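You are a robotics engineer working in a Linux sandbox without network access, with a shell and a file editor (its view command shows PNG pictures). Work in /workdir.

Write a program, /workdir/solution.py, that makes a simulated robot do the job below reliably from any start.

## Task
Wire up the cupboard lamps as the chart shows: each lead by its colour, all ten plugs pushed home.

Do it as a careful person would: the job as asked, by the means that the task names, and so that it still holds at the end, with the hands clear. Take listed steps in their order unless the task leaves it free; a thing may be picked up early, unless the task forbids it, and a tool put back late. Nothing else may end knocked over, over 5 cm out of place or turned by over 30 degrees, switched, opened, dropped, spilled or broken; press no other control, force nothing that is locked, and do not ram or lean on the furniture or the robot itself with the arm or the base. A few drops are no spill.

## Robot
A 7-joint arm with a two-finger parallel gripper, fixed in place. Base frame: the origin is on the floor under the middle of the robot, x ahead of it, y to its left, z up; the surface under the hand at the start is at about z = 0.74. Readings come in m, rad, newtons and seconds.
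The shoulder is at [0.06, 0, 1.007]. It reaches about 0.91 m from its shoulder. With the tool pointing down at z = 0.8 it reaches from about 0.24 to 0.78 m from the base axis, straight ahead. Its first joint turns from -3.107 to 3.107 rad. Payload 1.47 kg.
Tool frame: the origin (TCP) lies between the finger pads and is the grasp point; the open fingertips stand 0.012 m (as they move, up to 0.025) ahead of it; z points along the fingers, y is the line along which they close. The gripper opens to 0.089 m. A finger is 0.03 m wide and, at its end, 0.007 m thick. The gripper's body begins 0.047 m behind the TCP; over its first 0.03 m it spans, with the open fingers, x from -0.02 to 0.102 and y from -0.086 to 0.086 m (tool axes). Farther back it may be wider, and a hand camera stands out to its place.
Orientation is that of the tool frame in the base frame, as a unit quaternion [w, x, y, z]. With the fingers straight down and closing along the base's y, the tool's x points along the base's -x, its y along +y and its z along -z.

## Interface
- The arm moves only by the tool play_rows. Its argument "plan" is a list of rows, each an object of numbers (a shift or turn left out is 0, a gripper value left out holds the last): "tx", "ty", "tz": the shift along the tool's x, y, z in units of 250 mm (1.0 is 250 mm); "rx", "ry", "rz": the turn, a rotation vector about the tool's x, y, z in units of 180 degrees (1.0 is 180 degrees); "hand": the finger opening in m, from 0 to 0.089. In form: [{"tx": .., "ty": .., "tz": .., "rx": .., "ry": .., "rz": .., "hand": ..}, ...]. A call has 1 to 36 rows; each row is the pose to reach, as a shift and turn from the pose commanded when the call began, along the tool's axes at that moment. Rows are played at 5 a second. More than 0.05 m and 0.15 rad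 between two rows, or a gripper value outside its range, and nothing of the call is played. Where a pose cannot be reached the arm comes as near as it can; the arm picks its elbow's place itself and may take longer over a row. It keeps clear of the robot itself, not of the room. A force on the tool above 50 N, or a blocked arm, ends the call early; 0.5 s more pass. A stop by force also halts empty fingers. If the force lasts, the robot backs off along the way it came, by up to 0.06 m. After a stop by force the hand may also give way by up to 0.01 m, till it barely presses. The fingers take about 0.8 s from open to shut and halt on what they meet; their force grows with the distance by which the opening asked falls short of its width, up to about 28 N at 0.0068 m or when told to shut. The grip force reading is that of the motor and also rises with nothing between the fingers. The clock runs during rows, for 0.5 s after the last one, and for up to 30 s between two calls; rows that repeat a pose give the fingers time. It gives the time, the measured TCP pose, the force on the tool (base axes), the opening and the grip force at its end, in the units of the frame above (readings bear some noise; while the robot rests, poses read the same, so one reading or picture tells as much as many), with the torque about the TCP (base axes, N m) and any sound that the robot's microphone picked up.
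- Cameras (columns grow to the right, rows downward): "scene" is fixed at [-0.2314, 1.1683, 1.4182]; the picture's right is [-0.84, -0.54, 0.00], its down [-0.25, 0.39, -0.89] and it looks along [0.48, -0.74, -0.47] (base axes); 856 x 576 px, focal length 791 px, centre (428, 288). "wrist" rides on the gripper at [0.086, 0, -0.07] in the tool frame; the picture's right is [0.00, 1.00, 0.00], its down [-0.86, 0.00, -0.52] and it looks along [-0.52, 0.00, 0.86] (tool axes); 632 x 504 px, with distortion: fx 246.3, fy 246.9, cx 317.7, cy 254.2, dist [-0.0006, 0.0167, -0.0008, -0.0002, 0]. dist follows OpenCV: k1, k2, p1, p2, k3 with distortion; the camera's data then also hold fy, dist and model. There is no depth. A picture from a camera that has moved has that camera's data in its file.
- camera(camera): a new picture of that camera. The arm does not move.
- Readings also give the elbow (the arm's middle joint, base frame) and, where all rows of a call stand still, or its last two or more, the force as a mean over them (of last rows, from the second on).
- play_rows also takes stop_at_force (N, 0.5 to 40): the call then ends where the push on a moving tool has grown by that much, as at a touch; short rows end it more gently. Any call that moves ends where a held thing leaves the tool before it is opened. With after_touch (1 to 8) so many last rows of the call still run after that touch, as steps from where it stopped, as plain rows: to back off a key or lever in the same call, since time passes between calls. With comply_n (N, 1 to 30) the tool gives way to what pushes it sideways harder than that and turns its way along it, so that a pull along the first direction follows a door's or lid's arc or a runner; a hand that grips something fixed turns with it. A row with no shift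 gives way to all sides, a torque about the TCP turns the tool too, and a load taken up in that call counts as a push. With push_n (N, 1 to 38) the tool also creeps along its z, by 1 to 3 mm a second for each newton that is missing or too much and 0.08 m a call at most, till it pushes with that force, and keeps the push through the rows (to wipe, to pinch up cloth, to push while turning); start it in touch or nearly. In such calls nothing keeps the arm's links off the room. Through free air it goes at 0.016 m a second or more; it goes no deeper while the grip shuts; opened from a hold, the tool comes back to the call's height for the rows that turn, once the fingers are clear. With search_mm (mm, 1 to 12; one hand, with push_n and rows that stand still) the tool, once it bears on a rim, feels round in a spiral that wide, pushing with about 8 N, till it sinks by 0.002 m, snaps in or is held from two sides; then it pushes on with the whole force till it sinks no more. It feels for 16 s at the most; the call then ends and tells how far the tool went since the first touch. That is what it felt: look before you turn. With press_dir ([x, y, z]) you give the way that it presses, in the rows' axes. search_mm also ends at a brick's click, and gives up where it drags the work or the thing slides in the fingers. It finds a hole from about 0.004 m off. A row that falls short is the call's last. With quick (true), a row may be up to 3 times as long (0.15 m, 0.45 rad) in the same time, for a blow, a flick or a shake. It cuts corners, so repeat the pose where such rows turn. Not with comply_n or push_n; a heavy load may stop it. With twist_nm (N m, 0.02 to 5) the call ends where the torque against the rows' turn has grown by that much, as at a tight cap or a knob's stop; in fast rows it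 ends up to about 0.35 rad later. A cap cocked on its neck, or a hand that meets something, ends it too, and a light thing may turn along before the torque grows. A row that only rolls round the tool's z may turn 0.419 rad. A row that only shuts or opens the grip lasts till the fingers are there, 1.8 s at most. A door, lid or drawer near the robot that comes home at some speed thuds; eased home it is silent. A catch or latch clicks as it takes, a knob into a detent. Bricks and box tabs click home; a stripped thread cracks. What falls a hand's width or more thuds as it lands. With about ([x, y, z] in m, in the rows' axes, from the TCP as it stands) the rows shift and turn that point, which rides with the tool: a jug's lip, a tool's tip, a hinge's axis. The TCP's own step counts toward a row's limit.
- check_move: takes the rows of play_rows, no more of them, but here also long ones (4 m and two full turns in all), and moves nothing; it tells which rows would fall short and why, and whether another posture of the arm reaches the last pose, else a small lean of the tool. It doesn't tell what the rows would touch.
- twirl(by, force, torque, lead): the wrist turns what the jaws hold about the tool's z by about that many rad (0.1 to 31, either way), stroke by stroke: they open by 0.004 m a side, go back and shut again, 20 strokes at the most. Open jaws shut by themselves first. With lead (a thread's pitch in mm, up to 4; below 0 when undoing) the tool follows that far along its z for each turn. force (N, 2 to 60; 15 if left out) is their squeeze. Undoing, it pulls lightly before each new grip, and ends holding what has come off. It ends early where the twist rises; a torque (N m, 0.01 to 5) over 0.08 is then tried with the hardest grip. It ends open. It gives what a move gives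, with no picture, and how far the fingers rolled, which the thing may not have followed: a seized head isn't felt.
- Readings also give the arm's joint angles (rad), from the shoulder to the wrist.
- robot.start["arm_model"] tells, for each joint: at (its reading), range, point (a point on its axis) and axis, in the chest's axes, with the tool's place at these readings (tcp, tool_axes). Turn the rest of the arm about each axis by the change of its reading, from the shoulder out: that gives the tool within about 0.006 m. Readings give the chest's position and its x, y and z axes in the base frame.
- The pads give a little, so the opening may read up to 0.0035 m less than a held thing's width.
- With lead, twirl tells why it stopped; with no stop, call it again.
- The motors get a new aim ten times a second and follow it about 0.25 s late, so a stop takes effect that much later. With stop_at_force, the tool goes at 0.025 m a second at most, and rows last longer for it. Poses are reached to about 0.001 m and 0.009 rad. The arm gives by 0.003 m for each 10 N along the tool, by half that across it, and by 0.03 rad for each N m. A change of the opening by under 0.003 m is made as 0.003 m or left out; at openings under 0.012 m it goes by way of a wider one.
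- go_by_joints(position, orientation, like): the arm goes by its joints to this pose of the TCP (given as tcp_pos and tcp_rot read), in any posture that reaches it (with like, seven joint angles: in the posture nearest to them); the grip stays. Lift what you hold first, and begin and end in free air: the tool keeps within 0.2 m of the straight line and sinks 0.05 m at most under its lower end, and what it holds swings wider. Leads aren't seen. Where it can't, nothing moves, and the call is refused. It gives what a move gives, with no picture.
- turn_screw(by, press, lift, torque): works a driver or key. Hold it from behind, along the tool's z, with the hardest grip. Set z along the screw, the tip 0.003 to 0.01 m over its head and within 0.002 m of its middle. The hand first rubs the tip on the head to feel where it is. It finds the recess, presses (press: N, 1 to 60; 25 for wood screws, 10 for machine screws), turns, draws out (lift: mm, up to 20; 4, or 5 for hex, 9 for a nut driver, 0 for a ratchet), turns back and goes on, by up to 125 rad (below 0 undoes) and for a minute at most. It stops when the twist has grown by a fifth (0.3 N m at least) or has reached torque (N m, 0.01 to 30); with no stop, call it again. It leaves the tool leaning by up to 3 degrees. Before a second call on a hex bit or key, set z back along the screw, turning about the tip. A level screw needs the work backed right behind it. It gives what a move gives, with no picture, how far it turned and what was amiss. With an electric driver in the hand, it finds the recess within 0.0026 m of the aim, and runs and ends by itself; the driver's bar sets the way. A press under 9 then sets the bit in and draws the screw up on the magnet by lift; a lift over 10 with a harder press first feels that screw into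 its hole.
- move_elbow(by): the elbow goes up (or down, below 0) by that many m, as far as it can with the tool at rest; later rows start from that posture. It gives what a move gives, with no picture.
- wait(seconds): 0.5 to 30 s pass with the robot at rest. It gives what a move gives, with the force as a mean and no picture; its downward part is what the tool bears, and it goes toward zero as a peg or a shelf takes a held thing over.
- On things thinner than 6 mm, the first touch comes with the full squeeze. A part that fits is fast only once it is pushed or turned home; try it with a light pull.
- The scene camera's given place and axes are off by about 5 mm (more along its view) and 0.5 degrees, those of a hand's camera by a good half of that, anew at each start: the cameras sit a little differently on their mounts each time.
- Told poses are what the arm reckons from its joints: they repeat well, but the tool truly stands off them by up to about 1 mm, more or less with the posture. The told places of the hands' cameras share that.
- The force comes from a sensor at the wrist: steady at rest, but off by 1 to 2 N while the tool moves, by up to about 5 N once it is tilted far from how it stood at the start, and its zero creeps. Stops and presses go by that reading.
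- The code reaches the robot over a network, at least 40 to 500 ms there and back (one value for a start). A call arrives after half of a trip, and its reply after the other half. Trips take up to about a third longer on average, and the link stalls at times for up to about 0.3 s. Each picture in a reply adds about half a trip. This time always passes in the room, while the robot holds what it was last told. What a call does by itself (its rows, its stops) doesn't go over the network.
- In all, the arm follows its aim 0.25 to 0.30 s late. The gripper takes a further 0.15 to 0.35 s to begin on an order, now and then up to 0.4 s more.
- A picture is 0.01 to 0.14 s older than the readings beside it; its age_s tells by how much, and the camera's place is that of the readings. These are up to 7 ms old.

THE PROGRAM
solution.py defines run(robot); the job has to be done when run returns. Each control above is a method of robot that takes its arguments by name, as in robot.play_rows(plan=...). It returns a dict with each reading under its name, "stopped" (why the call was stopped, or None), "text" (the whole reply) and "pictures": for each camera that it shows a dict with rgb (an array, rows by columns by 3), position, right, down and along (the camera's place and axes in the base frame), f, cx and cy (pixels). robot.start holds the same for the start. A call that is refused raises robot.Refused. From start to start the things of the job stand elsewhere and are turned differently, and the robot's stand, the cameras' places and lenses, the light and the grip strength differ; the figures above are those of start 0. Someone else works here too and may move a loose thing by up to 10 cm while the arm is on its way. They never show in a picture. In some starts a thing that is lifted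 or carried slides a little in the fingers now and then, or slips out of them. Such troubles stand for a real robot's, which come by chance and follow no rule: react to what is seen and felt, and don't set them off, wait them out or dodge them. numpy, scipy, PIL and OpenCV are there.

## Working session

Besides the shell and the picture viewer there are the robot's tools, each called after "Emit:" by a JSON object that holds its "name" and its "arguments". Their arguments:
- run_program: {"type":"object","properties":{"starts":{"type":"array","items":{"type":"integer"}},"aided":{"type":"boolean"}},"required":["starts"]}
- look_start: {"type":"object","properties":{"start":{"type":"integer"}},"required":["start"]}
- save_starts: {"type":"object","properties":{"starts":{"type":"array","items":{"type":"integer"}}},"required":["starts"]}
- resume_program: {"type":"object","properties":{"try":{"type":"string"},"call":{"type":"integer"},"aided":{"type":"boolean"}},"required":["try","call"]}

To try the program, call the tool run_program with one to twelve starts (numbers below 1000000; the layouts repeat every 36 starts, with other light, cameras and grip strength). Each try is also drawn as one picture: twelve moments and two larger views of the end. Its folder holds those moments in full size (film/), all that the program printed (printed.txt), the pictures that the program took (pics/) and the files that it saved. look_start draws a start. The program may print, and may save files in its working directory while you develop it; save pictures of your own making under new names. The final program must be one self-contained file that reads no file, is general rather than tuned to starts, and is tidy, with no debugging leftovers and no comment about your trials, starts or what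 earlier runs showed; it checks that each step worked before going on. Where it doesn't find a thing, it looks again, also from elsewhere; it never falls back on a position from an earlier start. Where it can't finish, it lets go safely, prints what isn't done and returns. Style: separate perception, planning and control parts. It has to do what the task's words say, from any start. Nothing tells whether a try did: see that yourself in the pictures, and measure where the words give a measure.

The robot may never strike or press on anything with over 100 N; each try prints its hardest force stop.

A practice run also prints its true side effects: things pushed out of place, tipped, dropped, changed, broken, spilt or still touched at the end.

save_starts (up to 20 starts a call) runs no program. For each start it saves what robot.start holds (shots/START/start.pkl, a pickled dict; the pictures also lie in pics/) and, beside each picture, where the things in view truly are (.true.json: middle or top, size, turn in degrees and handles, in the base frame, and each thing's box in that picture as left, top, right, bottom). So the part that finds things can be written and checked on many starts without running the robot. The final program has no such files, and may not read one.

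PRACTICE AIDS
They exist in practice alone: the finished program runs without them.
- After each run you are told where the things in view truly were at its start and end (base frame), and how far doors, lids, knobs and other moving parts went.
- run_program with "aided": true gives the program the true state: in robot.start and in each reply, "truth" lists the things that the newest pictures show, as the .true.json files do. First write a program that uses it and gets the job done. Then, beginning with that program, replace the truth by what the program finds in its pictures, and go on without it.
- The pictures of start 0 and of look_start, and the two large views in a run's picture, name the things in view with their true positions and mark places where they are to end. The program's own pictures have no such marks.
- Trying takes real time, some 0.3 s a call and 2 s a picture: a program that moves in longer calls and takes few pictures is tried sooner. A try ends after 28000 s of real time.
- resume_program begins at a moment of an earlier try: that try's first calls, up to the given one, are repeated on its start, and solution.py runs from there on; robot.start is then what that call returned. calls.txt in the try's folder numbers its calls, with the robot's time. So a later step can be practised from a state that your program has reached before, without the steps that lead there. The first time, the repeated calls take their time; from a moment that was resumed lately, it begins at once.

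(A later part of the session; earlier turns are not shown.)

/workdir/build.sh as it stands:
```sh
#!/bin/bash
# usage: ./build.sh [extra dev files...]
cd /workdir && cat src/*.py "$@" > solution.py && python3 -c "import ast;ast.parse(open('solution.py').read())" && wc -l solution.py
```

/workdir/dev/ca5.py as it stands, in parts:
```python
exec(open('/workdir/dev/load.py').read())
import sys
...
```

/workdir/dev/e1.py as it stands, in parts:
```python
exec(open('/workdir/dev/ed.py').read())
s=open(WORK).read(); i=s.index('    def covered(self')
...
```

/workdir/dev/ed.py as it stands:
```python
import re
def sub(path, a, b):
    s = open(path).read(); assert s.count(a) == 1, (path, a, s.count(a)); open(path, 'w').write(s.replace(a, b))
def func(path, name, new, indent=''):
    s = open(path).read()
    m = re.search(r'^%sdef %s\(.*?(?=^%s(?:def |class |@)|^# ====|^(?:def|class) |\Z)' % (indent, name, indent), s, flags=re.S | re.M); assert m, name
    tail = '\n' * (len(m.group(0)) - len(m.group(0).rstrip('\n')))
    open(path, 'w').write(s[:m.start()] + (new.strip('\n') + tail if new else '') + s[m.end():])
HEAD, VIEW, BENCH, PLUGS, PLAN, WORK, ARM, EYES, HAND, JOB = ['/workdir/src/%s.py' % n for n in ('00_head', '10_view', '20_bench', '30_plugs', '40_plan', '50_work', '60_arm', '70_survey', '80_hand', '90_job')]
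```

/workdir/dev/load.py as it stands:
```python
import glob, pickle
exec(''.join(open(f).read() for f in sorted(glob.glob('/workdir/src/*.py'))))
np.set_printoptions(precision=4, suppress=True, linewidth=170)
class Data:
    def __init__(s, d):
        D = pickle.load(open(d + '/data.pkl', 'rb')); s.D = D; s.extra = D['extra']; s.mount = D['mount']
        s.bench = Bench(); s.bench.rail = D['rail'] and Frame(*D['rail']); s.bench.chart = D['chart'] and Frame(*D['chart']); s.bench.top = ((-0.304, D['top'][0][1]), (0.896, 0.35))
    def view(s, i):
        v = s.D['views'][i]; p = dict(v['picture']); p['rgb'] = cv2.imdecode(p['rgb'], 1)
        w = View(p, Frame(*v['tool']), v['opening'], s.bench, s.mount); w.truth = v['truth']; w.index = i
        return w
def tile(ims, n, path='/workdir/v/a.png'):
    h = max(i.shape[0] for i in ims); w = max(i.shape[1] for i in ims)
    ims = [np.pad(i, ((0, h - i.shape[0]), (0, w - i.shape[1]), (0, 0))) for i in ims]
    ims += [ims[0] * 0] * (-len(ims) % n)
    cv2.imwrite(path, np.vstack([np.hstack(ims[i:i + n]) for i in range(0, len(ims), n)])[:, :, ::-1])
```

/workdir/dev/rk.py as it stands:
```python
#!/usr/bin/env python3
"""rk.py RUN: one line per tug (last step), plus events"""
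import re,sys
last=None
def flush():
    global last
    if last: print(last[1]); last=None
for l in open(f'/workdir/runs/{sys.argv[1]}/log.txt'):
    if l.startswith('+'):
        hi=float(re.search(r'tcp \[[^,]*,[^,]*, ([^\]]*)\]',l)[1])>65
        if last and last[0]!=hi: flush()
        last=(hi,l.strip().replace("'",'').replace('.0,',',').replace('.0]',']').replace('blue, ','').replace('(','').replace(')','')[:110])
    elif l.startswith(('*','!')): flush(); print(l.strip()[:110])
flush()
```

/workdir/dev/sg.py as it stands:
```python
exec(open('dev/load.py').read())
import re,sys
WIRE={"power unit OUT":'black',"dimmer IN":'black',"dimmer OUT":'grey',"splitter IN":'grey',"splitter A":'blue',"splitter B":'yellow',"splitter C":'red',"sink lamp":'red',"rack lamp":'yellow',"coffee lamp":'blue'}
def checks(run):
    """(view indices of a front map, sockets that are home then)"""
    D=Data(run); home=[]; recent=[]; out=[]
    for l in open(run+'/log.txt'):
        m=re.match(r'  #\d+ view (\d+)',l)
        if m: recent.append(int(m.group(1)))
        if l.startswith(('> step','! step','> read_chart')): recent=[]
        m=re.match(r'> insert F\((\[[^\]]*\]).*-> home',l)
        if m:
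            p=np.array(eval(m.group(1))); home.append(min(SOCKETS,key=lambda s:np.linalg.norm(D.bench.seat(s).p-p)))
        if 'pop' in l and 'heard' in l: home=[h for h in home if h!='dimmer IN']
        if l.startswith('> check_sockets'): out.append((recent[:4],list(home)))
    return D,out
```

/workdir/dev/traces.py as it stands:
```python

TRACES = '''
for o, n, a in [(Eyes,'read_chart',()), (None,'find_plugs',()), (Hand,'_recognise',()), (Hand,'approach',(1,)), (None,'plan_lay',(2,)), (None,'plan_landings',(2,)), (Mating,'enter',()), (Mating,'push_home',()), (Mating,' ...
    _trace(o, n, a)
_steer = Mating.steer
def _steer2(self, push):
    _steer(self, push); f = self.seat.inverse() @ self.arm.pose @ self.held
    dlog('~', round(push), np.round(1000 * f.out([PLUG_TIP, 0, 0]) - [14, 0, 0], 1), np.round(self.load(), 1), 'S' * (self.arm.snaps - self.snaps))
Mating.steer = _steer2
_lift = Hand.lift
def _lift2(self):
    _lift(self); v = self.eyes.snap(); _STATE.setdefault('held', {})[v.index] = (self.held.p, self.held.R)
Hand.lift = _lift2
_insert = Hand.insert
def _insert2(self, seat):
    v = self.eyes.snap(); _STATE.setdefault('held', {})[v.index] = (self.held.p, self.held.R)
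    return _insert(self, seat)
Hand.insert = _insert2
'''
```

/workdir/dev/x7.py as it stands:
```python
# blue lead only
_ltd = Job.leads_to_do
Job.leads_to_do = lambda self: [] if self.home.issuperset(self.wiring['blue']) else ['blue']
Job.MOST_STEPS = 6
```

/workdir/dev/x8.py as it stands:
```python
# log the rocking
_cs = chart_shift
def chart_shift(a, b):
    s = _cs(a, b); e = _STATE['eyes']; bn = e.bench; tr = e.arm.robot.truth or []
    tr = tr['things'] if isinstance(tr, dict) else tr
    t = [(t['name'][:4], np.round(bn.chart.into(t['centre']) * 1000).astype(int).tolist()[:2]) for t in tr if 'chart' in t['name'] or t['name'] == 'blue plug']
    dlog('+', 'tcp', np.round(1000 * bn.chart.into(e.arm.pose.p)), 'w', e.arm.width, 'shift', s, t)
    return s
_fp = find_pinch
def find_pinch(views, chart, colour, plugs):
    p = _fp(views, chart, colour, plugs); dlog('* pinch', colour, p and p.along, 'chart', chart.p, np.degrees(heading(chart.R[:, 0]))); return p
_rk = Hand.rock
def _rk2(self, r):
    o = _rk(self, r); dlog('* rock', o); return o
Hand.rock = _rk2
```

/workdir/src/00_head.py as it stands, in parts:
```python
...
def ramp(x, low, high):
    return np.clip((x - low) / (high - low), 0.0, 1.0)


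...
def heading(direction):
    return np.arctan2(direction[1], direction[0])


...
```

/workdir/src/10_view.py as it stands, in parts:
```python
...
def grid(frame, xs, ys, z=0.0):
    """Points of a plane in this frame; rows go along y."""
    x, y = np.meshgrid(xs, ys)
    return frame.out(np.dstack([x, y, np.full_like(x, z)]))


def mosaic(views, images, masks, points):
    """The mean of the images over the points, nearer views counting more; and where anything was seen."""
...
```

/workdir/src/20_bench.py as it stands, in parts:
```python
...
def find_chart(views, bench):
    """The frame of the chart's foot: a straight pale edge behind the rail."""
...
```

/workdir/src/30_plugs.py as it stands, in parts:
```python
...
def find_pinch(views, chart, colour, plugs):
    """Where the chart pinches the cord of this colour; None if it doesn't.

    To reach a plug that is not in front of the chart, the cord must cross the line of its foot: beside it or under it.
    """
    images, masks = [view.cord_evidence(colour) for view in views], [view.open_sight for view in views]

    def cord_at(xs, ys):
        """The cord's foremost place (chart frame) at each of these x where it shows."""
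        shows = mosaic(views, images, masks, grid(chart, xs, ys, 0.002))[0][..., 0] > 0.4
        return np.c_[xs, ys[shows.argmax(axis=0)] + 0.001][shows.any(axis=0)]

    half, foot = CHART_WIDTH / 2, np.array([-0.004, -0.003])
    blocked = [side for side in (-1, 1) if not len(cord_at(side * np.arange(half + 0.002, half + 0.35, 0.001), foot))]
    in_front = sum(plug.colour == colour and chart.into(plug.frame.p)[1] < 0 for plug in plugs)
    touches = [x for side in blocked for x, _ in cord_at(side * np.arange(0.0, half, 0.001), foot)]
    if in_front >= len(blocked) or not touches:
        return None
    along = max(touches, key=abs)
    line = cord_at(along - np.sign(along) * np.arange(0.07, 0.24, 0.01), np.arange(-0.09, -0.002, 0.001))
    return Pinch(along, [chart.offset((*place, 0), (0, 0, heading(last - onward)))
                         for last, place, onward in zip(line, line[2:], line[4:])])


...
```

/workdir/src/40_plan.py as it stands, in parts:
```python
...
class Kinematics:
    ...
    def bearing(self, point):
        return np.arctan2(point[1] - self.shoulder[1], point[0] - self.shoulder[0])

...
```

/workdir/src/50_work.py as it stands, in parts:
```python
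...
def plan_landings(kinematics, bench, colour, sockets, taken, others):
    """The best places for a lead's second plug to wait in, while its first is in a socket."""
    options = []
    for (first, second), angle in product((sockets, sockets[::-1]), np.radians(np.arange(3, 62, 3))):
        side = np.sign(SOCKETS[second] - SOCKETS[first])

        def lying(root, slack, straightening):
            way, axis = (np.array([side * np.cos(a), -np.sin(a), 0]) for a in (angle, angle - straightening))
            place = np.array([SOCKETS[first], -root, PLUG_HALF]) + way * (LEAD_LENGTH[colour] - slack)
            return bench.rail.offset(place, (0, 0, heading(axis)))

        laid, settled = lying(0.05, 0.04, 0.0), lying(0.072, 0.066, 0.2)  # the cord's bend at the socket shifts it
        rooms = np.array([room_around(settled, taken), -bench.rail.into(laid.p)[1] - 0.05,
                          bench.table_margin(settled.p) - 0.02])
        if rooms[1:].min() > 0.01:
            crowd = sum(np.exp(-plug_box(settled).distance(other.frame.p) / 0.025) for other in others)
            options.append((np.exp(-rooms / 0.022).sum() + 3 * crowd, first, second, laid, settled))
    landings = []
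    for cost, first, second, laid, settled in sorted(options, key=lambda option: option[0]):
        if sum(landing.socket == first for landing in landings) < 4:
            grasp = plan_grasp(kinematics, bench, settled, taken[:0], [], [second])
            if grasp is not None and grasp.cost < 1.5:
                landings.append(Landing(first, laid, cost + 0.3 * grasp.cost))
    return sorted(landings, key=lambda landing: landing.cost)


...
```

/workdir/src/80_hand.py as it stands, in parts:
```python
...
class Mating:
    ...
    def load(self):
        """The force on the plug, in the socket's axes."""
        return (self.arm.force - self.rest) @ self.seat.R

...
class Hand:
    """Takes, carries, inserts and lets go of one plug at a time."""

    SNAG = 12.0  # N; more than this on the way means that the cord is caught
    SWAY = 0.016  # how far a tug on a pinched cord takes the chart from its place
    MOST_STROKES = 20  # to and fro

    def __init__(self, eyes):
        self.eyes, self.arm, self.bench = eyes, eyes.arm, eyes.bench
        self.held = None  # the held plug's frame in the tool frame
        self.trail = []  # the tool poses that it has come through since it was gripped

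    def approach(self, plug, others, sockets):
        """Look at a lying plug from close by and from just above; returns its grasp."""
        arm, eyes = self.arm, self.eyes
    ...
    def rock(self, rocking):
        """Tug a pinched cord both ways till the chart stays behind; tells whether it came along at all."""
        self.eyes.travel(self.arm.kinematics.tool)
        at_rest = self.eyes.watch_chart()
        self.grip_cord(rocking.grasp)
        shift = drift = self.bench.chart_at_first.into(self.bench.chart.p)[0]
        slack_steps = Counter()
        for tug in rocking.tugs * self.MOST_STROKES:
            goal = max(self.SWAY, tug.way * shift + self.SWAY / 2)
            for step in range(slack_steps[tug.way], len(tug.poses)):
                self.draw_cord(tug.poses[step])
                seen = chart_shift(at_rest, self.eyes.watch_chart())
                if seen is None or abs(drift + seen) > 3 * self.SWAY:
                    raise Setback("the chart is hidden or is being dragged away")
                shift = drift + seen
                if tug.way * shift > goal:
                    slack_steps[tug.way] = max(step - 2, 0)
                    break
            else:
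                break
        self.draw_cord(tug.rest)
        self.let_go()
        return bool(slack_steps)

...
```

```bash
cd /workdir && python3 - <<'EOF'
exec(open('/workdir/dev/ed.py').read())
sub(WORK,'''    """The best places for a lead's second plug to wait in, while its first is in a socket."""
''','''    """The best places for a lead's second plug to wait in, while its first is in a socket.

    They have room, and the wrist can turn the plug from there to its socket the short way round.
    """
''')
sub(WORK,'''            options.append((np.exp(-rooms / 0.022).sum() + 3 * crowd, first, second, laid, settled))
''','''            roll = heading(bench.rail.R[:, 1]) - side * (np.pi / 2 + angle) - kinematics.bearing(laid.p)
            cost = np.exp(-rooms / 0.022).sum() + 3 * crowd + ramp(abs(roll), 2.8, 3.1)
            options.append((cost, first, second, laid, settled))
''')
sub(PLUGS,'np.arange(half + 0.002, half + 0.35, 0.001)','np.arange(half + 0.005, half + 0.35, 0.001)')
sub(HAND,'''    MOST_STROKES = 20  # to and fro
''','''    MOST_STROKES = 5  # to and fro with one grip, for the cord creeps out of the fingers
''')
sub(HAND,'''        """Tug a pinched cord both ways till the chart stays behind; tells whether it came along at all."""''',
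'''        """Tug a pinched cord both ways a few times, or till the chart stays behind; tells whether it came along at all."""''')
EOF
python3 dev/ca4.py runs/033_* runs/034_* runs/035_* runs/036_* runs/037_* runs/038_* 2>&1 | grep -v "None, None" | cut -c1-200; python3 dev/pl1.py 038_start286:4 038_start286:6 2>&1 | tail -20; grep -n "> approach" runs/037_start247/log.txt | cut -c1-90
```

```text
033_start41 5 20 2 white [-0.05 -0.01] [(0.183, 13, (22, 11, 0.24, [95.0, -42.0, 26.0])), (0.184, 13, (22, 11, 0.24, [96.0, -42.0, 26.0]))]
033_start41 5 31 2 white [-0.05  0.9 ] [(0.209, 8, (22, 11, 0.12, [91.0, -78.0, 26.0])), (0.209, 8, (15, 11, 0.12, [120.0, -43.0, 26.0]))]
033_start41 5 42 1 white [-0.04  1.31] [(0.209, 10, (11, 11, 0.24, [112.0, -27.0, 26.0])), (0.209, 10, (15, 11, 0.24, [112.0, -39.0, 26.0]))]
033_start41 5 53 1 white [-0.04  1.07] [(0.209, 10, (11, 11, 0.12, [111.0, -41.0, 26.0])), (0.209, 10, (11, 11, 0.12, [111.0, -42.0, 26.0]))]
033_start68 32 20 2 white [-0.03  0.08] [(0.135, 13, (22, 19, 0.0, [45.0, -33.0, 25.0])), (0.136, 13, (22, 19, 0.0, [46.0, -33.0, 25.0]))]
033_start68 32 31 2 white [-0.02  1.24] [(0.201, 1, None), (0.202, 1, None)]
033_start68 32 42 2 white [-0.03  1.27] [(0.189, 0, None), (0.189, 0, None)]
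033_start68 32 53 2 white [-0.02  1.24] [(0.181, 1, None), (0.182, 1, None)]
033_start68 32 64 2 white [-0.02  1.2 ] [(0.201, 1, None), (0.201, 1, None)]
033_start68 32 75 2 white [-0.03  1.29] [(0.191, 0, None), (0.191, 1, None)]
033_start77 5 20 2 white [0.   0.54] [(0.179, 12, (22, 11, 0.24, [91.0, -43.0, 26.0])), (0.181, 13, (22, 11, 0.24, [93.0, -43.0, 26.0]))]
033_start77 5 31 2 white [-0.    0.22] [(0.184, 12, (22, 11, 0.12, [95.0, -51.0, 26.0])), (0.185, 13, (22, 11, 0.12, [96.0, -51.0, 26.0]))]
033_start96 24 20 2 white [0.03 0.47] [(-0.197, 13, (15, 19, 0.0, [-107.0, -25.0, 25.0])), (-0.198, 13, (15, 19, 0.0, [-108.0, -25.0, 25.0]))]
038_start240 24 84 2 white [-0.07  0.18] [(-0.196, 0, None), (-0.198, 13, (15, 19, 0.0, [-108.0, -25.0, 25.0]))]
038_start240 24 95 2 white [-0.07  0.21] [(-0.198, 0, None), (-0.199, 13, (15, 19, 0.0, [-109.0, -25.0, 25.0]))]
038_start240 24 106 2 white [-0.08  0.23] [(-0.197, 0, None), (-0.199, 13, (15, 19, 0.0, [-109.0, -25.0, 25.0]))]
038_start240 24 117 2 white [-0.07  0.16] [(-0.197, 0, None), (-0.199, 13, (15, 19, 0.0, [-109.0, -25.0, 25.0]))]
038_start240 24 128 2 white [-0.07  0.22] [(-0.198, 0, None), (-0.199, 13, (15, 19, 0.0, [-109.0, -25.0, 25.0]))]
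038_start240 24 139 2 white [-0.08  0.19] [(-0.198, 1, (15, 19, 0.0, [-108.0, -24.0, 25.0])), (-0.199, 13, (15, 19, 0.0, [-109.0, -25.0, 25.0]))]
038_start286:4
   yellow [ 0.64  -0.192] m 0.91 lean 0 crowd 0.22 cov 0 splitter B [np.float64(0.15), np.float64(0.15)]
   yellow [ 0.271 -0.144] m 0.9 lean 0 crowd 0.0 cov 0 splitter B [np.float64(0.15), np.float64(0.15)]
   grey [-0.058 -0.142] m 0.88 lean 0 crowd 0.0 cov 0 splitter IN [np.float64(0.37), np.float64(0.39)]
   grey [ 0.144 -0.142] m 0.84 lean 0 crowd 0.0 cov 0 splitter IN [np.float64(0.37), np.float64(0.39)]
  -> grey [-0.058 -0.142]
038_start286:6
   yellow [ 0.64  -0.192] m 0.92 lean 0 crowd 0.29 cov 0 splitter B [np.float64(0.15), np.float64(0.15)]
   yellow [ 0.27  -0.144] m 0.89 lean 0 crowd 0.02 cov 0 splitter B [np.float64(0.15), np.float64(0.15)]
  -> yellow [ 0.27  -0.144]
54:> approach red F([0.4193, -0.0104, 0.7472] ypr[-115.0, 0.0, 1.0]) m0.93 -> G(F([0.4216,
130:> approach red F([0.3624, 0.0283, 0.747] ypr[-111.0, -0.0, 1.0]) m0.92 -> G(F([0.3641,
204:> approach black F([0.3427, 0.4543, 0.745] ypr[123.0, -1.0, 0.0]) m0.85 -> G(F([0.346,
280:> approach black F([0.3807, 0.5228, 0.746] ypr[110.0, -0.0, 0.0]) m0.83 -> G(F([0.3821
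364:> approach grey F([0.4728, 0.4824, 0.748] ypr[39.0, -0.0, 2.0]) m0.79 -> G(F([0.4689, 
401:> approach grey F([0.3242, 0.345, 0.7478] ypr[-135.0, -1.0, 1.0]) m0.75 -> G(F([0.3266
479:> approach grey F([0.3831, 0.3924, 0.7463] ypr[109.0, -0.0, 1.0]) m0.88 -> G(F([0.3855
554:> approach yellow F([0.4717, -0.1245, 0.7459] ypr[-76.0, -0.0, 0.0]) m0.95 -> G(F([0.4
630:> approach yellow F([0.36, -0.0932, 0.7464] ypr[-96.0, -0.0, -0.0]) m0.92 -> G(F([0.36
717:> approach blue F([0.7047, -0.0178, 0.7465] ypr[-84.0, 0.0, 1.0]) m0.89 -> G(F([0.7037
791:> approach blue F([0.3905, -0.2377, 0.7465] ypr[-83.0, 0.0, -0.0]) m0.86 -> G(F([0.389
```

```bash
cd /workdir && sed -i 's/Job.MOST_STEPS = 6/Job.MOST_STEPS = 7/' dev/x7.py && ./build.sh dev/traces.py dev/x7.py dev/x8.py dev/hook.py
```

```text
2172 solution.py
```

Emit:
{"name": "run_program", "arguments": {"starts": [68,41,104,113], "aided": true}}

```text
start 68: the program ran to its end; ended at 709 s after 381 calls; force stops 0; side effects: none; picture: runs/039_start68/film.png
truly, at the start (base frame, m): black lead middle [0.407, 0.352, 0.743]; black plug middle [0.407, 0.454, 0.746], turned -89.0 degrees; black plug middle [0.406, 0.251, 0.746], turned -89.0 degrees; grey lead middle [0.365, 0.516, 0.743]; grey plug middle [0.415, 0.605, 0.746], turned -120.0 degrees; grey plug middle [0.315, 0.428, 0.746], turned -122.0 degrees; red lead middle [0.442, -0.012, 0.743]; red plug middle [0.441, 0.1, 0.746], turned -95.0 degrees; red plug middle [0.442, -0.124, 0.746], turned -91.0 degrees; yellow lead middle [0.377, 0.027, 0.743]; yellow plug middle [0.361, 0.214, 0.746], turned -170.0 degrees; yellow plug middle [0.392, -0.159, 0.746], turned -155.0 degrees; blue lead middle [0.67, 0.177, 0.744]; blue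 plug middle [0.62, 0.443, 0.746], turned 65.0 degrees; blue plug middle [0.716, -0.089, 0.746], turned 124.0 degrees
truly, at the end (base frame, m): black lead middle [0.407, 0.352, 0.743]; black plug middle [0.407, 0.454, 0.746], turned -89.0 degrees; black plug middle [0.406, 0.251, 0.746], turned -89.0 degrees; grey lead middle [0.365, 0.516, 0.743]; grey plug middle [0.415, 0.605, 0.746], turned -120.0 degrees; grey plug middle [0.315, 0.428, 0.746], turned -122.0 degrees; red lead middle [0.442, -0.012, 0.743]; red plug middle [0.441, 0.1, 0.746], turned -95.0 degrees; red plug middle [0.442, -0.124, 0.746], turned -91.0 degrees; yellow lead middle [0.377, 0.027, 0.743]; yellow plug middle [0.361, 0.214, 0.746], turned -170.0 degrees; yellow plug middle [0.392, -0.159, 0.746], turned -155.0 degrees; blue lead middle [0.658, 0.216, 0.749]; blue plug middle [0.687, 0.453, 0.746], turned -34.0 degrees; blue plug middle [0.723, -0.029, 0.746], turned 16.0 degrees; wiring chart middle [0.777, 0.309, 0.873], turned -107.0 degrees
Setback with blue: the fingers did not close on the cord.
Setback with blue: the pinched cord is out of reach.
Setback with blue: the pinched cord is out of reach.
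Setback with blue: the pinched cord is out of reach.
Setback with blue: the pinched cord is out of reach.
Not done: no plug is home in power unit OUT, dimmer IN, dimmer OUT, splitter IN, splitter A, splitter B, splitter C, sink lamp, rack lamp, coffee lamp.

start 41: the program ran to its end; ended at 385 s after 231 calls; force stops 0; side effects: none; picture: runs/039_start41/film.png
truly, at the start (base frame, m): black lead middle [0.579, 0.491, 0.743]; black plug middle [0.571, 0.592, 0.746], turned -84.0 degrees; black plug middle [0.588, 0.39, 0.746], turned -84.0 degrees; grey lead middle [0.475, 0.367, 0.743]; grey plug middle [0.507, 0.464, 0.746], turned -109.0 degrees; grey plug middle [0.442, 0.271, 0.746], turned -111.0 degrees; red lead middle [0.53, 0.153, 0.743]; red plug middle [0.528, 0.265, 0.746], turned -95.0 degrees; red plug middle [0.531, 0.041, 0.746], turned -90.0 degrees; yellow lead middle [0.505, 0.156, 0.743]; yellow plug middle [0.505, 0.342, 0.746], turned -174.0 degrees; yellow plug middle [0.506, -0.031, 0.746], turned -160.0 degrees; blue lead middle [0.795, 0.208, 0.743]; blue plug middle [0.757, 0.477, 0.746], turned -119.0 degrees; blue plug middle [0.836, -0.058, 0.746], turned -67.0 degrees
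truly, at the end (base frame, m): black lead middle [0.579, 0.491, 0.743]; black plug middle [0.571, 0.592, 0.746], turned -84.0 degrees; black plug middle [0.588, 0.39, 0.746], turned -84.0 degrees; grey lead middle [0.475, 0.367, 0.743]; grey plug middle [0.507, 0.464, 0.746], turned -109.0 degrees; grey plug middle [0.442, 0.271, 0.746], turned -111.0 degrees; red lead middle [0.53, 0.153, 0.743]; red plug middle [0.528, 0.265, 0.746], turned -95.0 degrees; red plug middle [0.531, 0.041, 0.746], turned -90.0 degrees; yellow lead middle [0.505, 0.156, 0.743]; yellow plug middle [0.505, 0.342, 0.746], turned -174.0 degrees; yellow plug middle [0.506, -0.031, 0.746], turned -160.0 degrees; blue lead middle [0.827, 0.141, 0.755]; blue plug middle [0.743, 0.347, 0.746], turned 64.0 degrees; blue plug middle [0.918, -0.036, 0.747], turned 31.0 degrees; wiring chart middle [0.941, 0.209, 0.873], turned -98.0 degrees
Setback with blue: the pinched cord could not be moved.
Setback with blue: the pinched cord is out of reach.
Setback with blue: the pinched cord is out of reach.
Setback with blue: the pinched cord is out of reach.
Setback with blue: the pinched cord is out of reach.
Setback with blue: the pinched cord is out of reach.
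Setback with blue: the pinched cord is out of reach.
Not done: no plug is home in power unit OUT, dimmer IN, dimmer OUT, splitter IN, splitter A, splitter B, splitter C, sink lamp, rack lamp, coffee lamp.

start 104: the program ran to its end; ended at 615 s after 386 calls; force stops 0; side effects: none; picture: runs/039_start104/film.png
truly, at the start (base frame, m): black lead middle [0.407, 0.352, 0.743]; black plug middle [0.407, 0.454, 0.746], turned -89.0 degrees; black plug middle [0.406, 0.251, 0.746], turned -89.0 degrees; grey lead middle [0.365, 0.516, 0.743]; grey plug middle [0.415, 0.605, 0.746], turned -120.0 degrees; grey plug middle [0.315, 0.428, 0.746], turned -122.0 degrees; red lead middle [0.442, -0.012, 0.743]; red plug middle [0.441, 0.1, 0.746], turned -95.0 degrees; red plug middle [0.442, -0.124, 0.746], turned -91.0 degrees; yellow lead middle [0.377, 0.027, 0.743]; yellow plug middle [0.361, 0.214, 0.746], turned -170.0 degrees; yellow plug middle [0.392, -0.159, 0.746], turned -155.0 degrees; blue lead middle [0.67, 0.177, 0.744]; blue plug middle [0.62, 0.443, 0.746], turned 65.0 degrees; blue plug middle [0.716, -0.089, 0.746], turned 124.0 degrees; wiring chart middle [0.777, 0.303, 0.873], turned -99.0 degrees
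truly, at the end (base frame, m): black lead middle [0.407, 0.352, 0.743]; black plug middle [0.407, 0.454, 0.746], turned -89.0 degrees; black plug middle [0.406, 0.251, 0.746], turned -89.0 degrees; grey lead middle [0.365, 0.516, 0.743]; grey plug middle [0.415, 0.605, 0.746], turned -120.0 degrees; grey plug middle [0.315, 0.428, 0.746], turned -122.0 degrees; red lead middle [0.442, -0.012, 0.743]; red plug middle [0.441, 0.1, 0.746], turned -95.0 degrees; red plug middle [0.442, -0.124, 0.746], turned -91.0 degrees; yellow lead middle [0.377, 0.027, 0.743]; yellow plug middle [0.361, 0.214, 0.746], turned -170.0 degrees; yellow plug middle [0.392, -0.159, 0.746], turned -155.0 degrees; blue lead middle [0.665, 0.225, 0.76]; blue plug middle [0.704, 0.45, 0.746], turned -137.0 degrees; blue plug middle [0.731, 0.006, 0.746], turned -138.0 degrees
Setback with blue: the pinched cord is out of reach.
Setback with blue: the pinched cord is out of reach.
Setback with blue: the pinched cord is out of reach.
Setback with blue: the pinched cord is out of reach.
Setback with blue: the pinched cord is out of reach.
Not done: no plug is home in power unit OUT, dimmer IN, dimmer OUT, splitter IN, splitter A, splitter B, splitter C, sink lamp, rack lamp, coffee lamp.

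start 113: the program ran to its end; ended at 466 s after 286 calls; force stops 3, the hardest at 64 N; side effects: none; picture: runs/039_start113/film.png
truly, at the start (base frame, m): black lead middle [0.579, 0.491, 0.743]; black plug middle [0.571, 0.592, 0.746], turned -84.0 degrees; black plug middle [0.588, 0.39, 0.746], turned -84.0 degrees; grey lead middle [0.475, 0.367, 0.743]; grey plug middle [0.507, 0.464, 0.746], turned -109.0 degrees; grey plug middle [0.442, 0.271, 0.746], turned -111.0 degrees; red lead middle [0.53, 0.153, 0.743]; red plug middle [0.528, 0.265, 0.746], turned -95.0 degrees; red plug middle [0.531, 0.041, 0.746], turned -90.0 degrees; yellow lead middle [0.505, 0.156, 0.743]; yellow plug middle [0.505, 0.342, 0.746], turned -174.0 degrees; yellow plug middle [0.506, -0.031, 0.746], turned -160.0 degrees; blue lead middle [0.795, 0.208, 0.743]; blue plug middle [0.757, 0.477, 0.746], turned -116.0 degrees; blue plug middle [0.836, -0.058, 0.746], turned -66.0 degrees
truly, at the end (base frame, m): black lead middle [0.579, 0.491, 0.743]; black plug middle [0.571, 0.592, 0.746], turned -84.0 degrees; black plug middle [0.588, 0.39, 0.746], turned -84.0 degrees; grey lead middle [0.475, 0.367, 0.743]; grey plug middle [0.507, 0.464, 0.746], turned -109.0 degrees; grey plug middle [0.442, 0.271, 0.746], turned -111.0 degrees; red lead middle [0.527, 0.154, 0.743]; red plug middle [0.528, 0.266, 0.746], turned -15.0 degrees; red plug middle [0.526, 0.043, 0.746], turned 13.0 degrees; yellow lead middle [0.505, 0.154, 0.743]; yellow plug middle [0.505, 0.341, 0.746], turned 102.0 degrees; yellow plug middle [0.506, -0.033, 0.746], turned 104.0 degrees; blue lead middle [0.496, 0.024, 0.832]; blue plug middle [0.547, 0.212, 0.746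], turned 37.0 degrees; wiring chart middle [0.65, -0.149, 0.823], turned -173.0 degrees
Setback with blue: the pinched cord could not be moved.
Setback with blue: no plug that can be taken is in sight.
Stopping: the arm keeps meeting something that it does not see.
Not done: no plug is home in power unit OUT, dimmer IN, dimmer OUT, splitter IN, splitter A, splitter B, splitter C, sink lamp, rack lamp, coffee lamp.
```

```bash
cd /workdir; for s in 68 104 41 113; do echo == $s; python3 dev/rk.py 039_start$s | head -26; done; grep -n -B3 "could not be moved" runs/039_start41/log.txt runs/039_start113/log.txt | cut -c1-330
```

```text
== 68
* pinch blue 0.135 chart [0.6825, 0.3229, 0.74] -98.9888
+ tcp [203, -5, 92] w 0.0028 shift 0.0233 [[56, -20], [396, 82], wiri, [29, 98]]
+ tcp [22, -39, 44] w 0.0024 shift -0.0184 [[-140, -14], [370, 91], wiri, [-14, 90]]
+ tcp [225, -5, 92] w 0.002 shift 0.0264 [[75, -10], [369, 78], wiri, [31, 97]]
+ tcp [22, -39, 44] w 0.002 shift -0.0166 [[-142, -23], [368, 93], wiri, [-12, 91]]
+ tcp [237, -5, 92] w 0.0016 shift 0.0207 [[87, -11], [368, 80], wiri, [26, 98]]
+ tcp [21, -39, 44] w 0.0012 shift -0.0158 [[-142, -21], [368, 92], wiri, [-10, 93]]
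+ tcp [258, -5, 92] w 0.0012 shift 0.0171 [[109, -10], [351, 79], wiri, [23, 99]]
+ tcp [22, -39, 44] w 0.0012 shift -0.0163 [[-141, -19], [362, 94], wiri, [-10, 95]]
+ tcp [269, -5, 92] w 0.0012 shift 0.0175 [[119, -13], [364, 83], wiri, [24, 102]]
+ tcp [22, -40, 44] w 0.0012 shift -0.0167 [[-142, -20], [361, 97], wiri, [-9, 97]]
* rock True
* pinch blue 0.161 chart [0.6881, 0.3462, 0.74] -103.4888
+ tcp [241, -5, 106] w 0.002 shift 0.0509 [[120, -11], [389, 119], wiri, [59, 98]]
+ tcp [32, -41, 42] w 0.002 shift 0.0063 [[-113, -19], [369, 121], wiri, [11, 86]]
+ tcp [262, -5, 106] w 0.002 shift 0.0491 [[141, -7], [384, 116], wiri, [56, 98]]
+ tcp [33, -41, 42] w 0.002 shift 0.008 [[-113, -18], [370, 123], wiri, [13, 87]]
+ tcp [273, -4, 107] w 0.002 shift 0.0494 [[152, -9], [394, 120], wiri, [57, 98]]
+ tcp [21, -41, 42] w 0.002 shift 0.0005 [[-123, -16], [362, 114], wiri, [7, 89]]
+ tcp [284, -5, 106] w 0.002 shift 0.0436 [[162, -7], [381, 112], wiri, [51, 100]]
+ tcp [22, -41, 43] w 0.002 shift 0.0032 [[-122, -13], [364, 114], wiri, [10, 92]]
+ tcp [306, -5, 107] w 0.002 shift 0.05 [[186, -6], [372, 113], wiri, [59, 102]]
+ tcp [21, -41, 42] w 0.002 shift 0.0074 [[-123, -11], [358, 122], wiri, [15, 95]]
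* rock True
* pinch blue 0.176 chart [0.6852, 0.3426, 0.74] -106.9888
! step  SETBACK the fingers did not close on the cord
== 104
* pinch blue 0.136 chart [0.6838, 0.325, 0.74] -99.4926
+ tcp [204, -5, 92] w 0.0027 shift 0.0254 [[58, -22], [401, 89], wiri, [32, 97]]
+ tcp [22, -38, 44] w 0.0023 shift -0.0156 [[-140, -19], [371, 96], wiri, [-11, 89]]
+ tcp [216, -5, 92] w 0.0023 shift 0.0215 [[67, -8], [372, 81], wiri, [28, 95]]
+ tcp [11, -39, 44] w 0.0023 shift -0.0217 [[-149, -12], [359, 94], wiri, [-16, 91]]
+ tcp [238, -5, 92] w 0.0021 shift 0.0254 [[89, -10], [359, 80], wiri, [32, 97]]
+ tcp [11, -39, 44] w 0.0021 shift -0.0197 [[-151, -23], [357, 92], wiri, [-12, 92]]
+ tcp [259, -5, 92] w 0.0017 shift 0.0262 [[111, -16], [353, 82], wiri, [34, 99]]
+ tcp [12, -39, 44] w 0.0013 shift -0.0159 [[-151, -25], [357, 93], wiri, [-8, 95]]
+ tcp [292, -5, 92] w 0.0004 shift 0.0258 [[144, -7], [363, 85], wiri, [35, 100]]
+ tcp [0, -38, 44] w 0.0004 shift -0.0227 [[-162, -22], [348, 92], wiri, [-12, 97]]
* rock True
* pinch blue 0.158 chart [0.6909, 0.353, 0.74] -105.4926
+ tcp [277, -5, 114] w 0.0023 shift 0.0497 [[161, -1], [377, 121], wiri, [56, 95]]
+ tcp [21, -40, 42] w 0.0023 shift 0.0094 [[-124, -10], [350, 139], wiri, [15, 89]]
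+ tcp [286, -5, 113] w 0.0023 shift 0.0493 [[171, -4], [376, 123], wiri, [55, 94]]
+ tcp [21, -41, 43] w 0.0023 shift 0.012 [[-122, -9], [359, 126], wiri, [18, 90]]
+ tcp [309, -6, 113] w 0.0023 shift 0.056 [[193, -3], [369, 120], wiri, [62, 95]]
+ tcp [9, -40, 43] w 0.0023 shift 0.0089 [[-133, -4], [335, 136], wiri, [15, 91]]
+ tcp [320, -5, 114] w 0.0023 shift 0.0518 [[205, -4], [358, 126], wiri, [59, 96]]
+ tcp [10, -40, 42] w 0.0023 shift 0.0122 [[-132, -1], [327, 144], wiri, [20, 94]]
+ tcp [331, -5, 114] w 0.0023 shift 0.0554 [[216, -3], [361, 142], wiri, [63, 99]]
+ tcp [-2, -41, 43] w 0.0023 shift 0.0071 [[-141, 4], [313, 142], wiri, [16, 96]]
* rock True
* pinch blue 0.175 chart [0.6915, 0.3547, 0.74] -111.4926
! step  SETBACK the pinched cord is out of reach
== 41
* pinch blue 0.184 chart [0.8487, 0.2587, 0.74] -100.041
+ tcp [275, -8, 93] w 0.0012 shift 0.018 [[-13, -70], [329, 56], wiri, [24, 97]]
+ tcp [58, -42, 43] w 0.0007 shift -0.025 [[-138, -131], [259, 57], wiri, [-24, 92]]
+ tcp [320, -8, 92] w 0.0005 shift 0.0243 [[32, -67], [308, 106], wiri, [33, 100]]
! step  SETBACK the pinched cord could not be moved
* pinch blue 0.192 chart [0.848, 0.2242, 0.74] -98.041
! step  SETBACK the pinched cord is out of reach
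* pinch blue 0.192 chart [0.8477, 0.2245, 0.74] -98.041
! step  SETBACK the pinched cord is out of reach
* pinch blue 0.192 chart [0.8478, 0.2245, 0.74] -98.041
! step  SETBACK the pinched cord is out of reach
* pinch blue 0.193 chart [0.8478, 0.2245, 0.74] -98.041
! step  SETBACK the pinched cord is out of reach
* pinch blue 0.192 chart [0.8476, 0.2244, 0.74] -98.041
! step  SETBACK the pinched cord is out of reach
* pinch blue 0.192 chart [0.8477, 0.2243, 0.74] -98.041
! step  SETBACK the pinched cord is out of reach
== 113
* pinch blue 0.181 chart [0.8465, 0.2609, 0.74] -100.4773
+ tcp [284, -9, 92] w 0.0011 shift 0.0249 [[2, -73], [332, 70], wiri, [30, 97]]
+ tcp [56, -42, 43] w 0.0011 shift -0.0216 [[256, 64], wiri, [-19, 92]]
+ tcp [306, -8, 93] w 0.0004 shift 0.0202 [[25, -70], [257, 122], wiri, [27, 100]]
+ tcp [45, -42, 43] w 0.0 shift -0.0228 [[221, 86], wiri, [-16, 98]]
! step  SETBACK the pinched cord could not be moved
* pinch blue 0.193 chart [0.8532, 0.2901, 0.74] -105.4773
+ tcp [505, -9, 122] w 0.0027 shift 0.0465 [[429, 7]]
* rock False
! step  SETBACK no plug that can be taken is in sight
runs/039_start41/log.txt-97-  #93 play 4 {'stop_at_force': 12.0} t 162.0 [0.7846, -0.0547, 0.8321] ypr [-100.3, 1.0, 8.7] F [0.5, 0.6, -0.7] w 0.0005 q [-0.0, 1.0, -0.1, 1.0, 0.1, 1.0, 1.6] 
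runs/039_start41/log.txt-98-+ tcp [320.0, -8.0, 92.0] w 0.0005 shift 0.0243 [('blue', [32, -67]), ('blue', [308, 106]), ('wiri', [33, 100])]
runs/039_start41/log.txt-99-  #95 play 36 {'stop_at_force': 12.0} t 170.1 [0.7896, 0.11, 0.7982] ypr [-99.2, 7.3, 18.5] F [0.6, -0.4, 0.0] w 0.0 q [0.2, 0.9, -0.1, 1.3, 0.2, 0.6, 1.8] ['stopped in row 35: the held thing left the tool; the commanded pose is now the measured one']
runs/039_start41/log.txt:100:! step  SETBACK the pinched cord could not be moved
--
runs/039_start113/log.txt-104-  #100 play 4 {'stop_at_force': 12.0} t 157.0 [0.7966, 0.2242, 0.7826] ypr [-98.3, 11.4, 23.5] F [-0.3, -1.6, -0.4] w 0.0 q [0.4, 1.0, -0.1, 1.2, 0.1, 0.5, 2.0] 
runs/039_start113/log.txt-105-+ tcp [45.0, -42.0, 43.0] w 0.0 shift -0.0228 [('blue', [221, 86]), ('wiri', [-16, 98])]
runs/039_start113/log.txt-106-  #102 play 36 {'stop_at_force': 12.0} t 165.1 [0.7899, 0.05, 0.8185] ypr [-100.4, 4.4, 12.3] F [-0.1, -0.3, -0.1] w 0.0 q [0.1, 0.9, -0.1, 1.2, 0.1, 0.8, 1.8] ['stopped in row 36: the held thing left the tool; the commanded pose is now the measured one']
runs/039_start113/log.txt:107:! step  SETBACK the pinched cord could not be moved
```

```bash
cd /workdir && cat > dev/ca2.py <<'EOF'
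exec(open('/workdir/dev/load.py').read())
import sys
ims=[]
for a in sys.argv[1:]:
    d,last=a.split(':'); d='runs/'+d; last=int(last)
    D=Data(d); b=D.bench
    b.chart=find_chart([D.view(i) for i in range(last-6,last-3)],b)
    vs=[D.view(i) for i in range(last-3,last+1)]
    xs,ys=np.arange(-0.2,0.4,0.0012),np.arange(0.12,-0.16,-0.0012)
    pts=grid(b.chart,xs,ys,0.002)
    im,seen=mosaic(vs,[v.rgb for v in vs],[v.open_sight for v in vs],pts)
    im=np.ascontiguousarray(im.astype(np.uint8)); cv2.putText(im,a,(5,15),0,0.5,(255,0,0))
    ims.append(im)
tile(ims,3)
EOF
python3 dev/ca2.py 039_start68:20 039_start68:31 039_start68:42 039_start104:20 039_start104:31 039_start104:42 039_start41:31 039_start113:31
```

```text
(no output)
```

View /workdir/v/a.png

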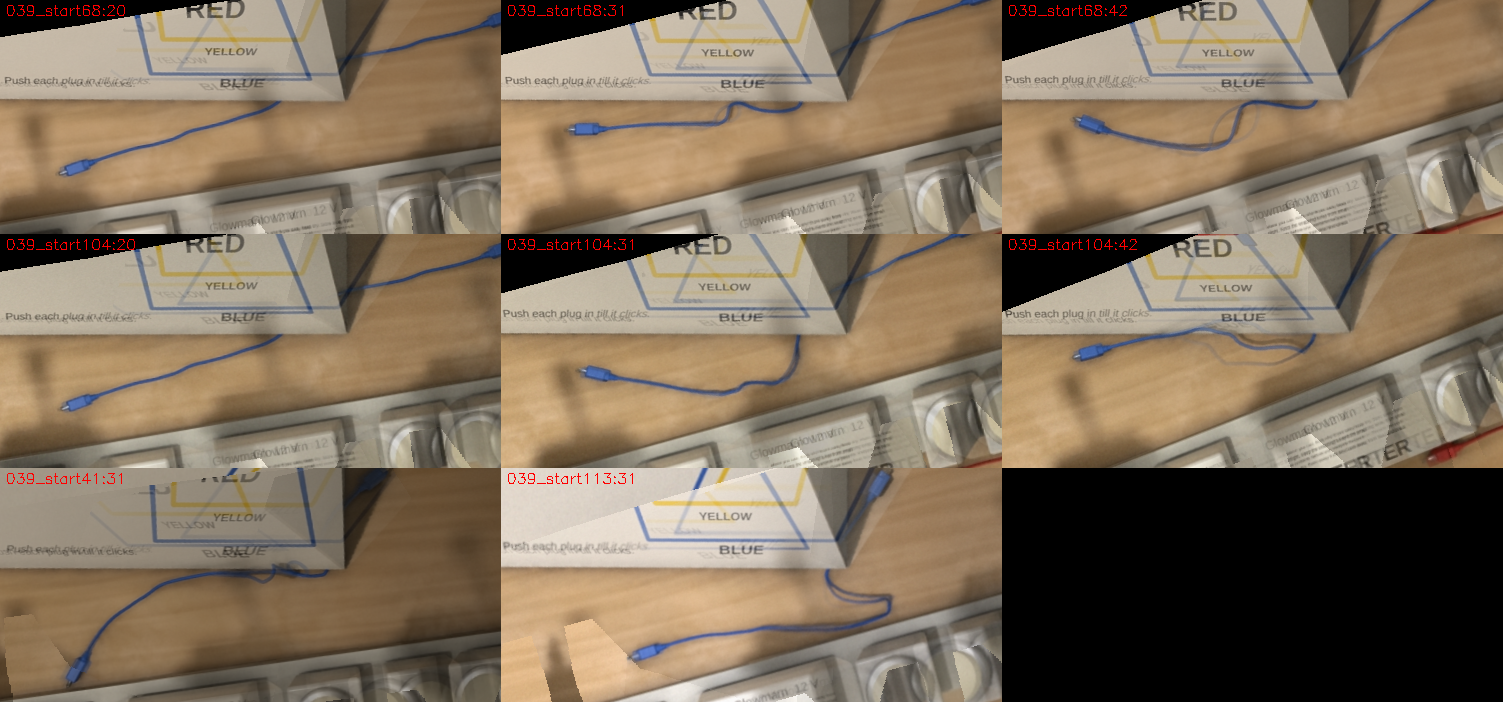

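```bash
cd /workdir && ls dev/bak; for r in $(ls -d runs/01[6-9]_start{5,24,32} runs/02*_start{5,24,32} runs/03[01]_start{5,24,32} 2>/dev/null); do echo "== $r $(wc -l < $r/calls.txt) $(grep -c '^\*' $r/log.txt)"; done; ls runs | grep -v "^0[0-9][0-9]_start[0-9]*$" | head -50
```

```text
src_0040
src_0045
src_1638
src_1815
src_1840_plugrock
src_1915
src_1930_cordgrip
src_2000_plugtugs
src_2200
== runs/016_start5  
== runs/017_start24 51 0
== runs/017_start32 57 0
== runs/017_start5 59 0
== runs/018_start5 88 10
== runs/019_start5 157 19
== runs/020_start32 110 13
== runs/021_start32 109 10
== runs/022_start32 109 10
== runs/023_start32 130 22
== runs/024_start5 145 22
== runs/025_start24 79 9
== runs/026_start24 75 9
== runs/027_start24 68 5
== runs/027_start32 158 27
== runs/027_start5 162 29
== runs/028_start5 71 5
== runs/030_start24 379 3
== runs/030_start32 275 7
== runs/030_start5 380 2
== runs/031_start24 9 0bash: runs/016_start5/calls.txt: No such file or directory
grep: runs/016_start5/log.txt: No such file or directory
```

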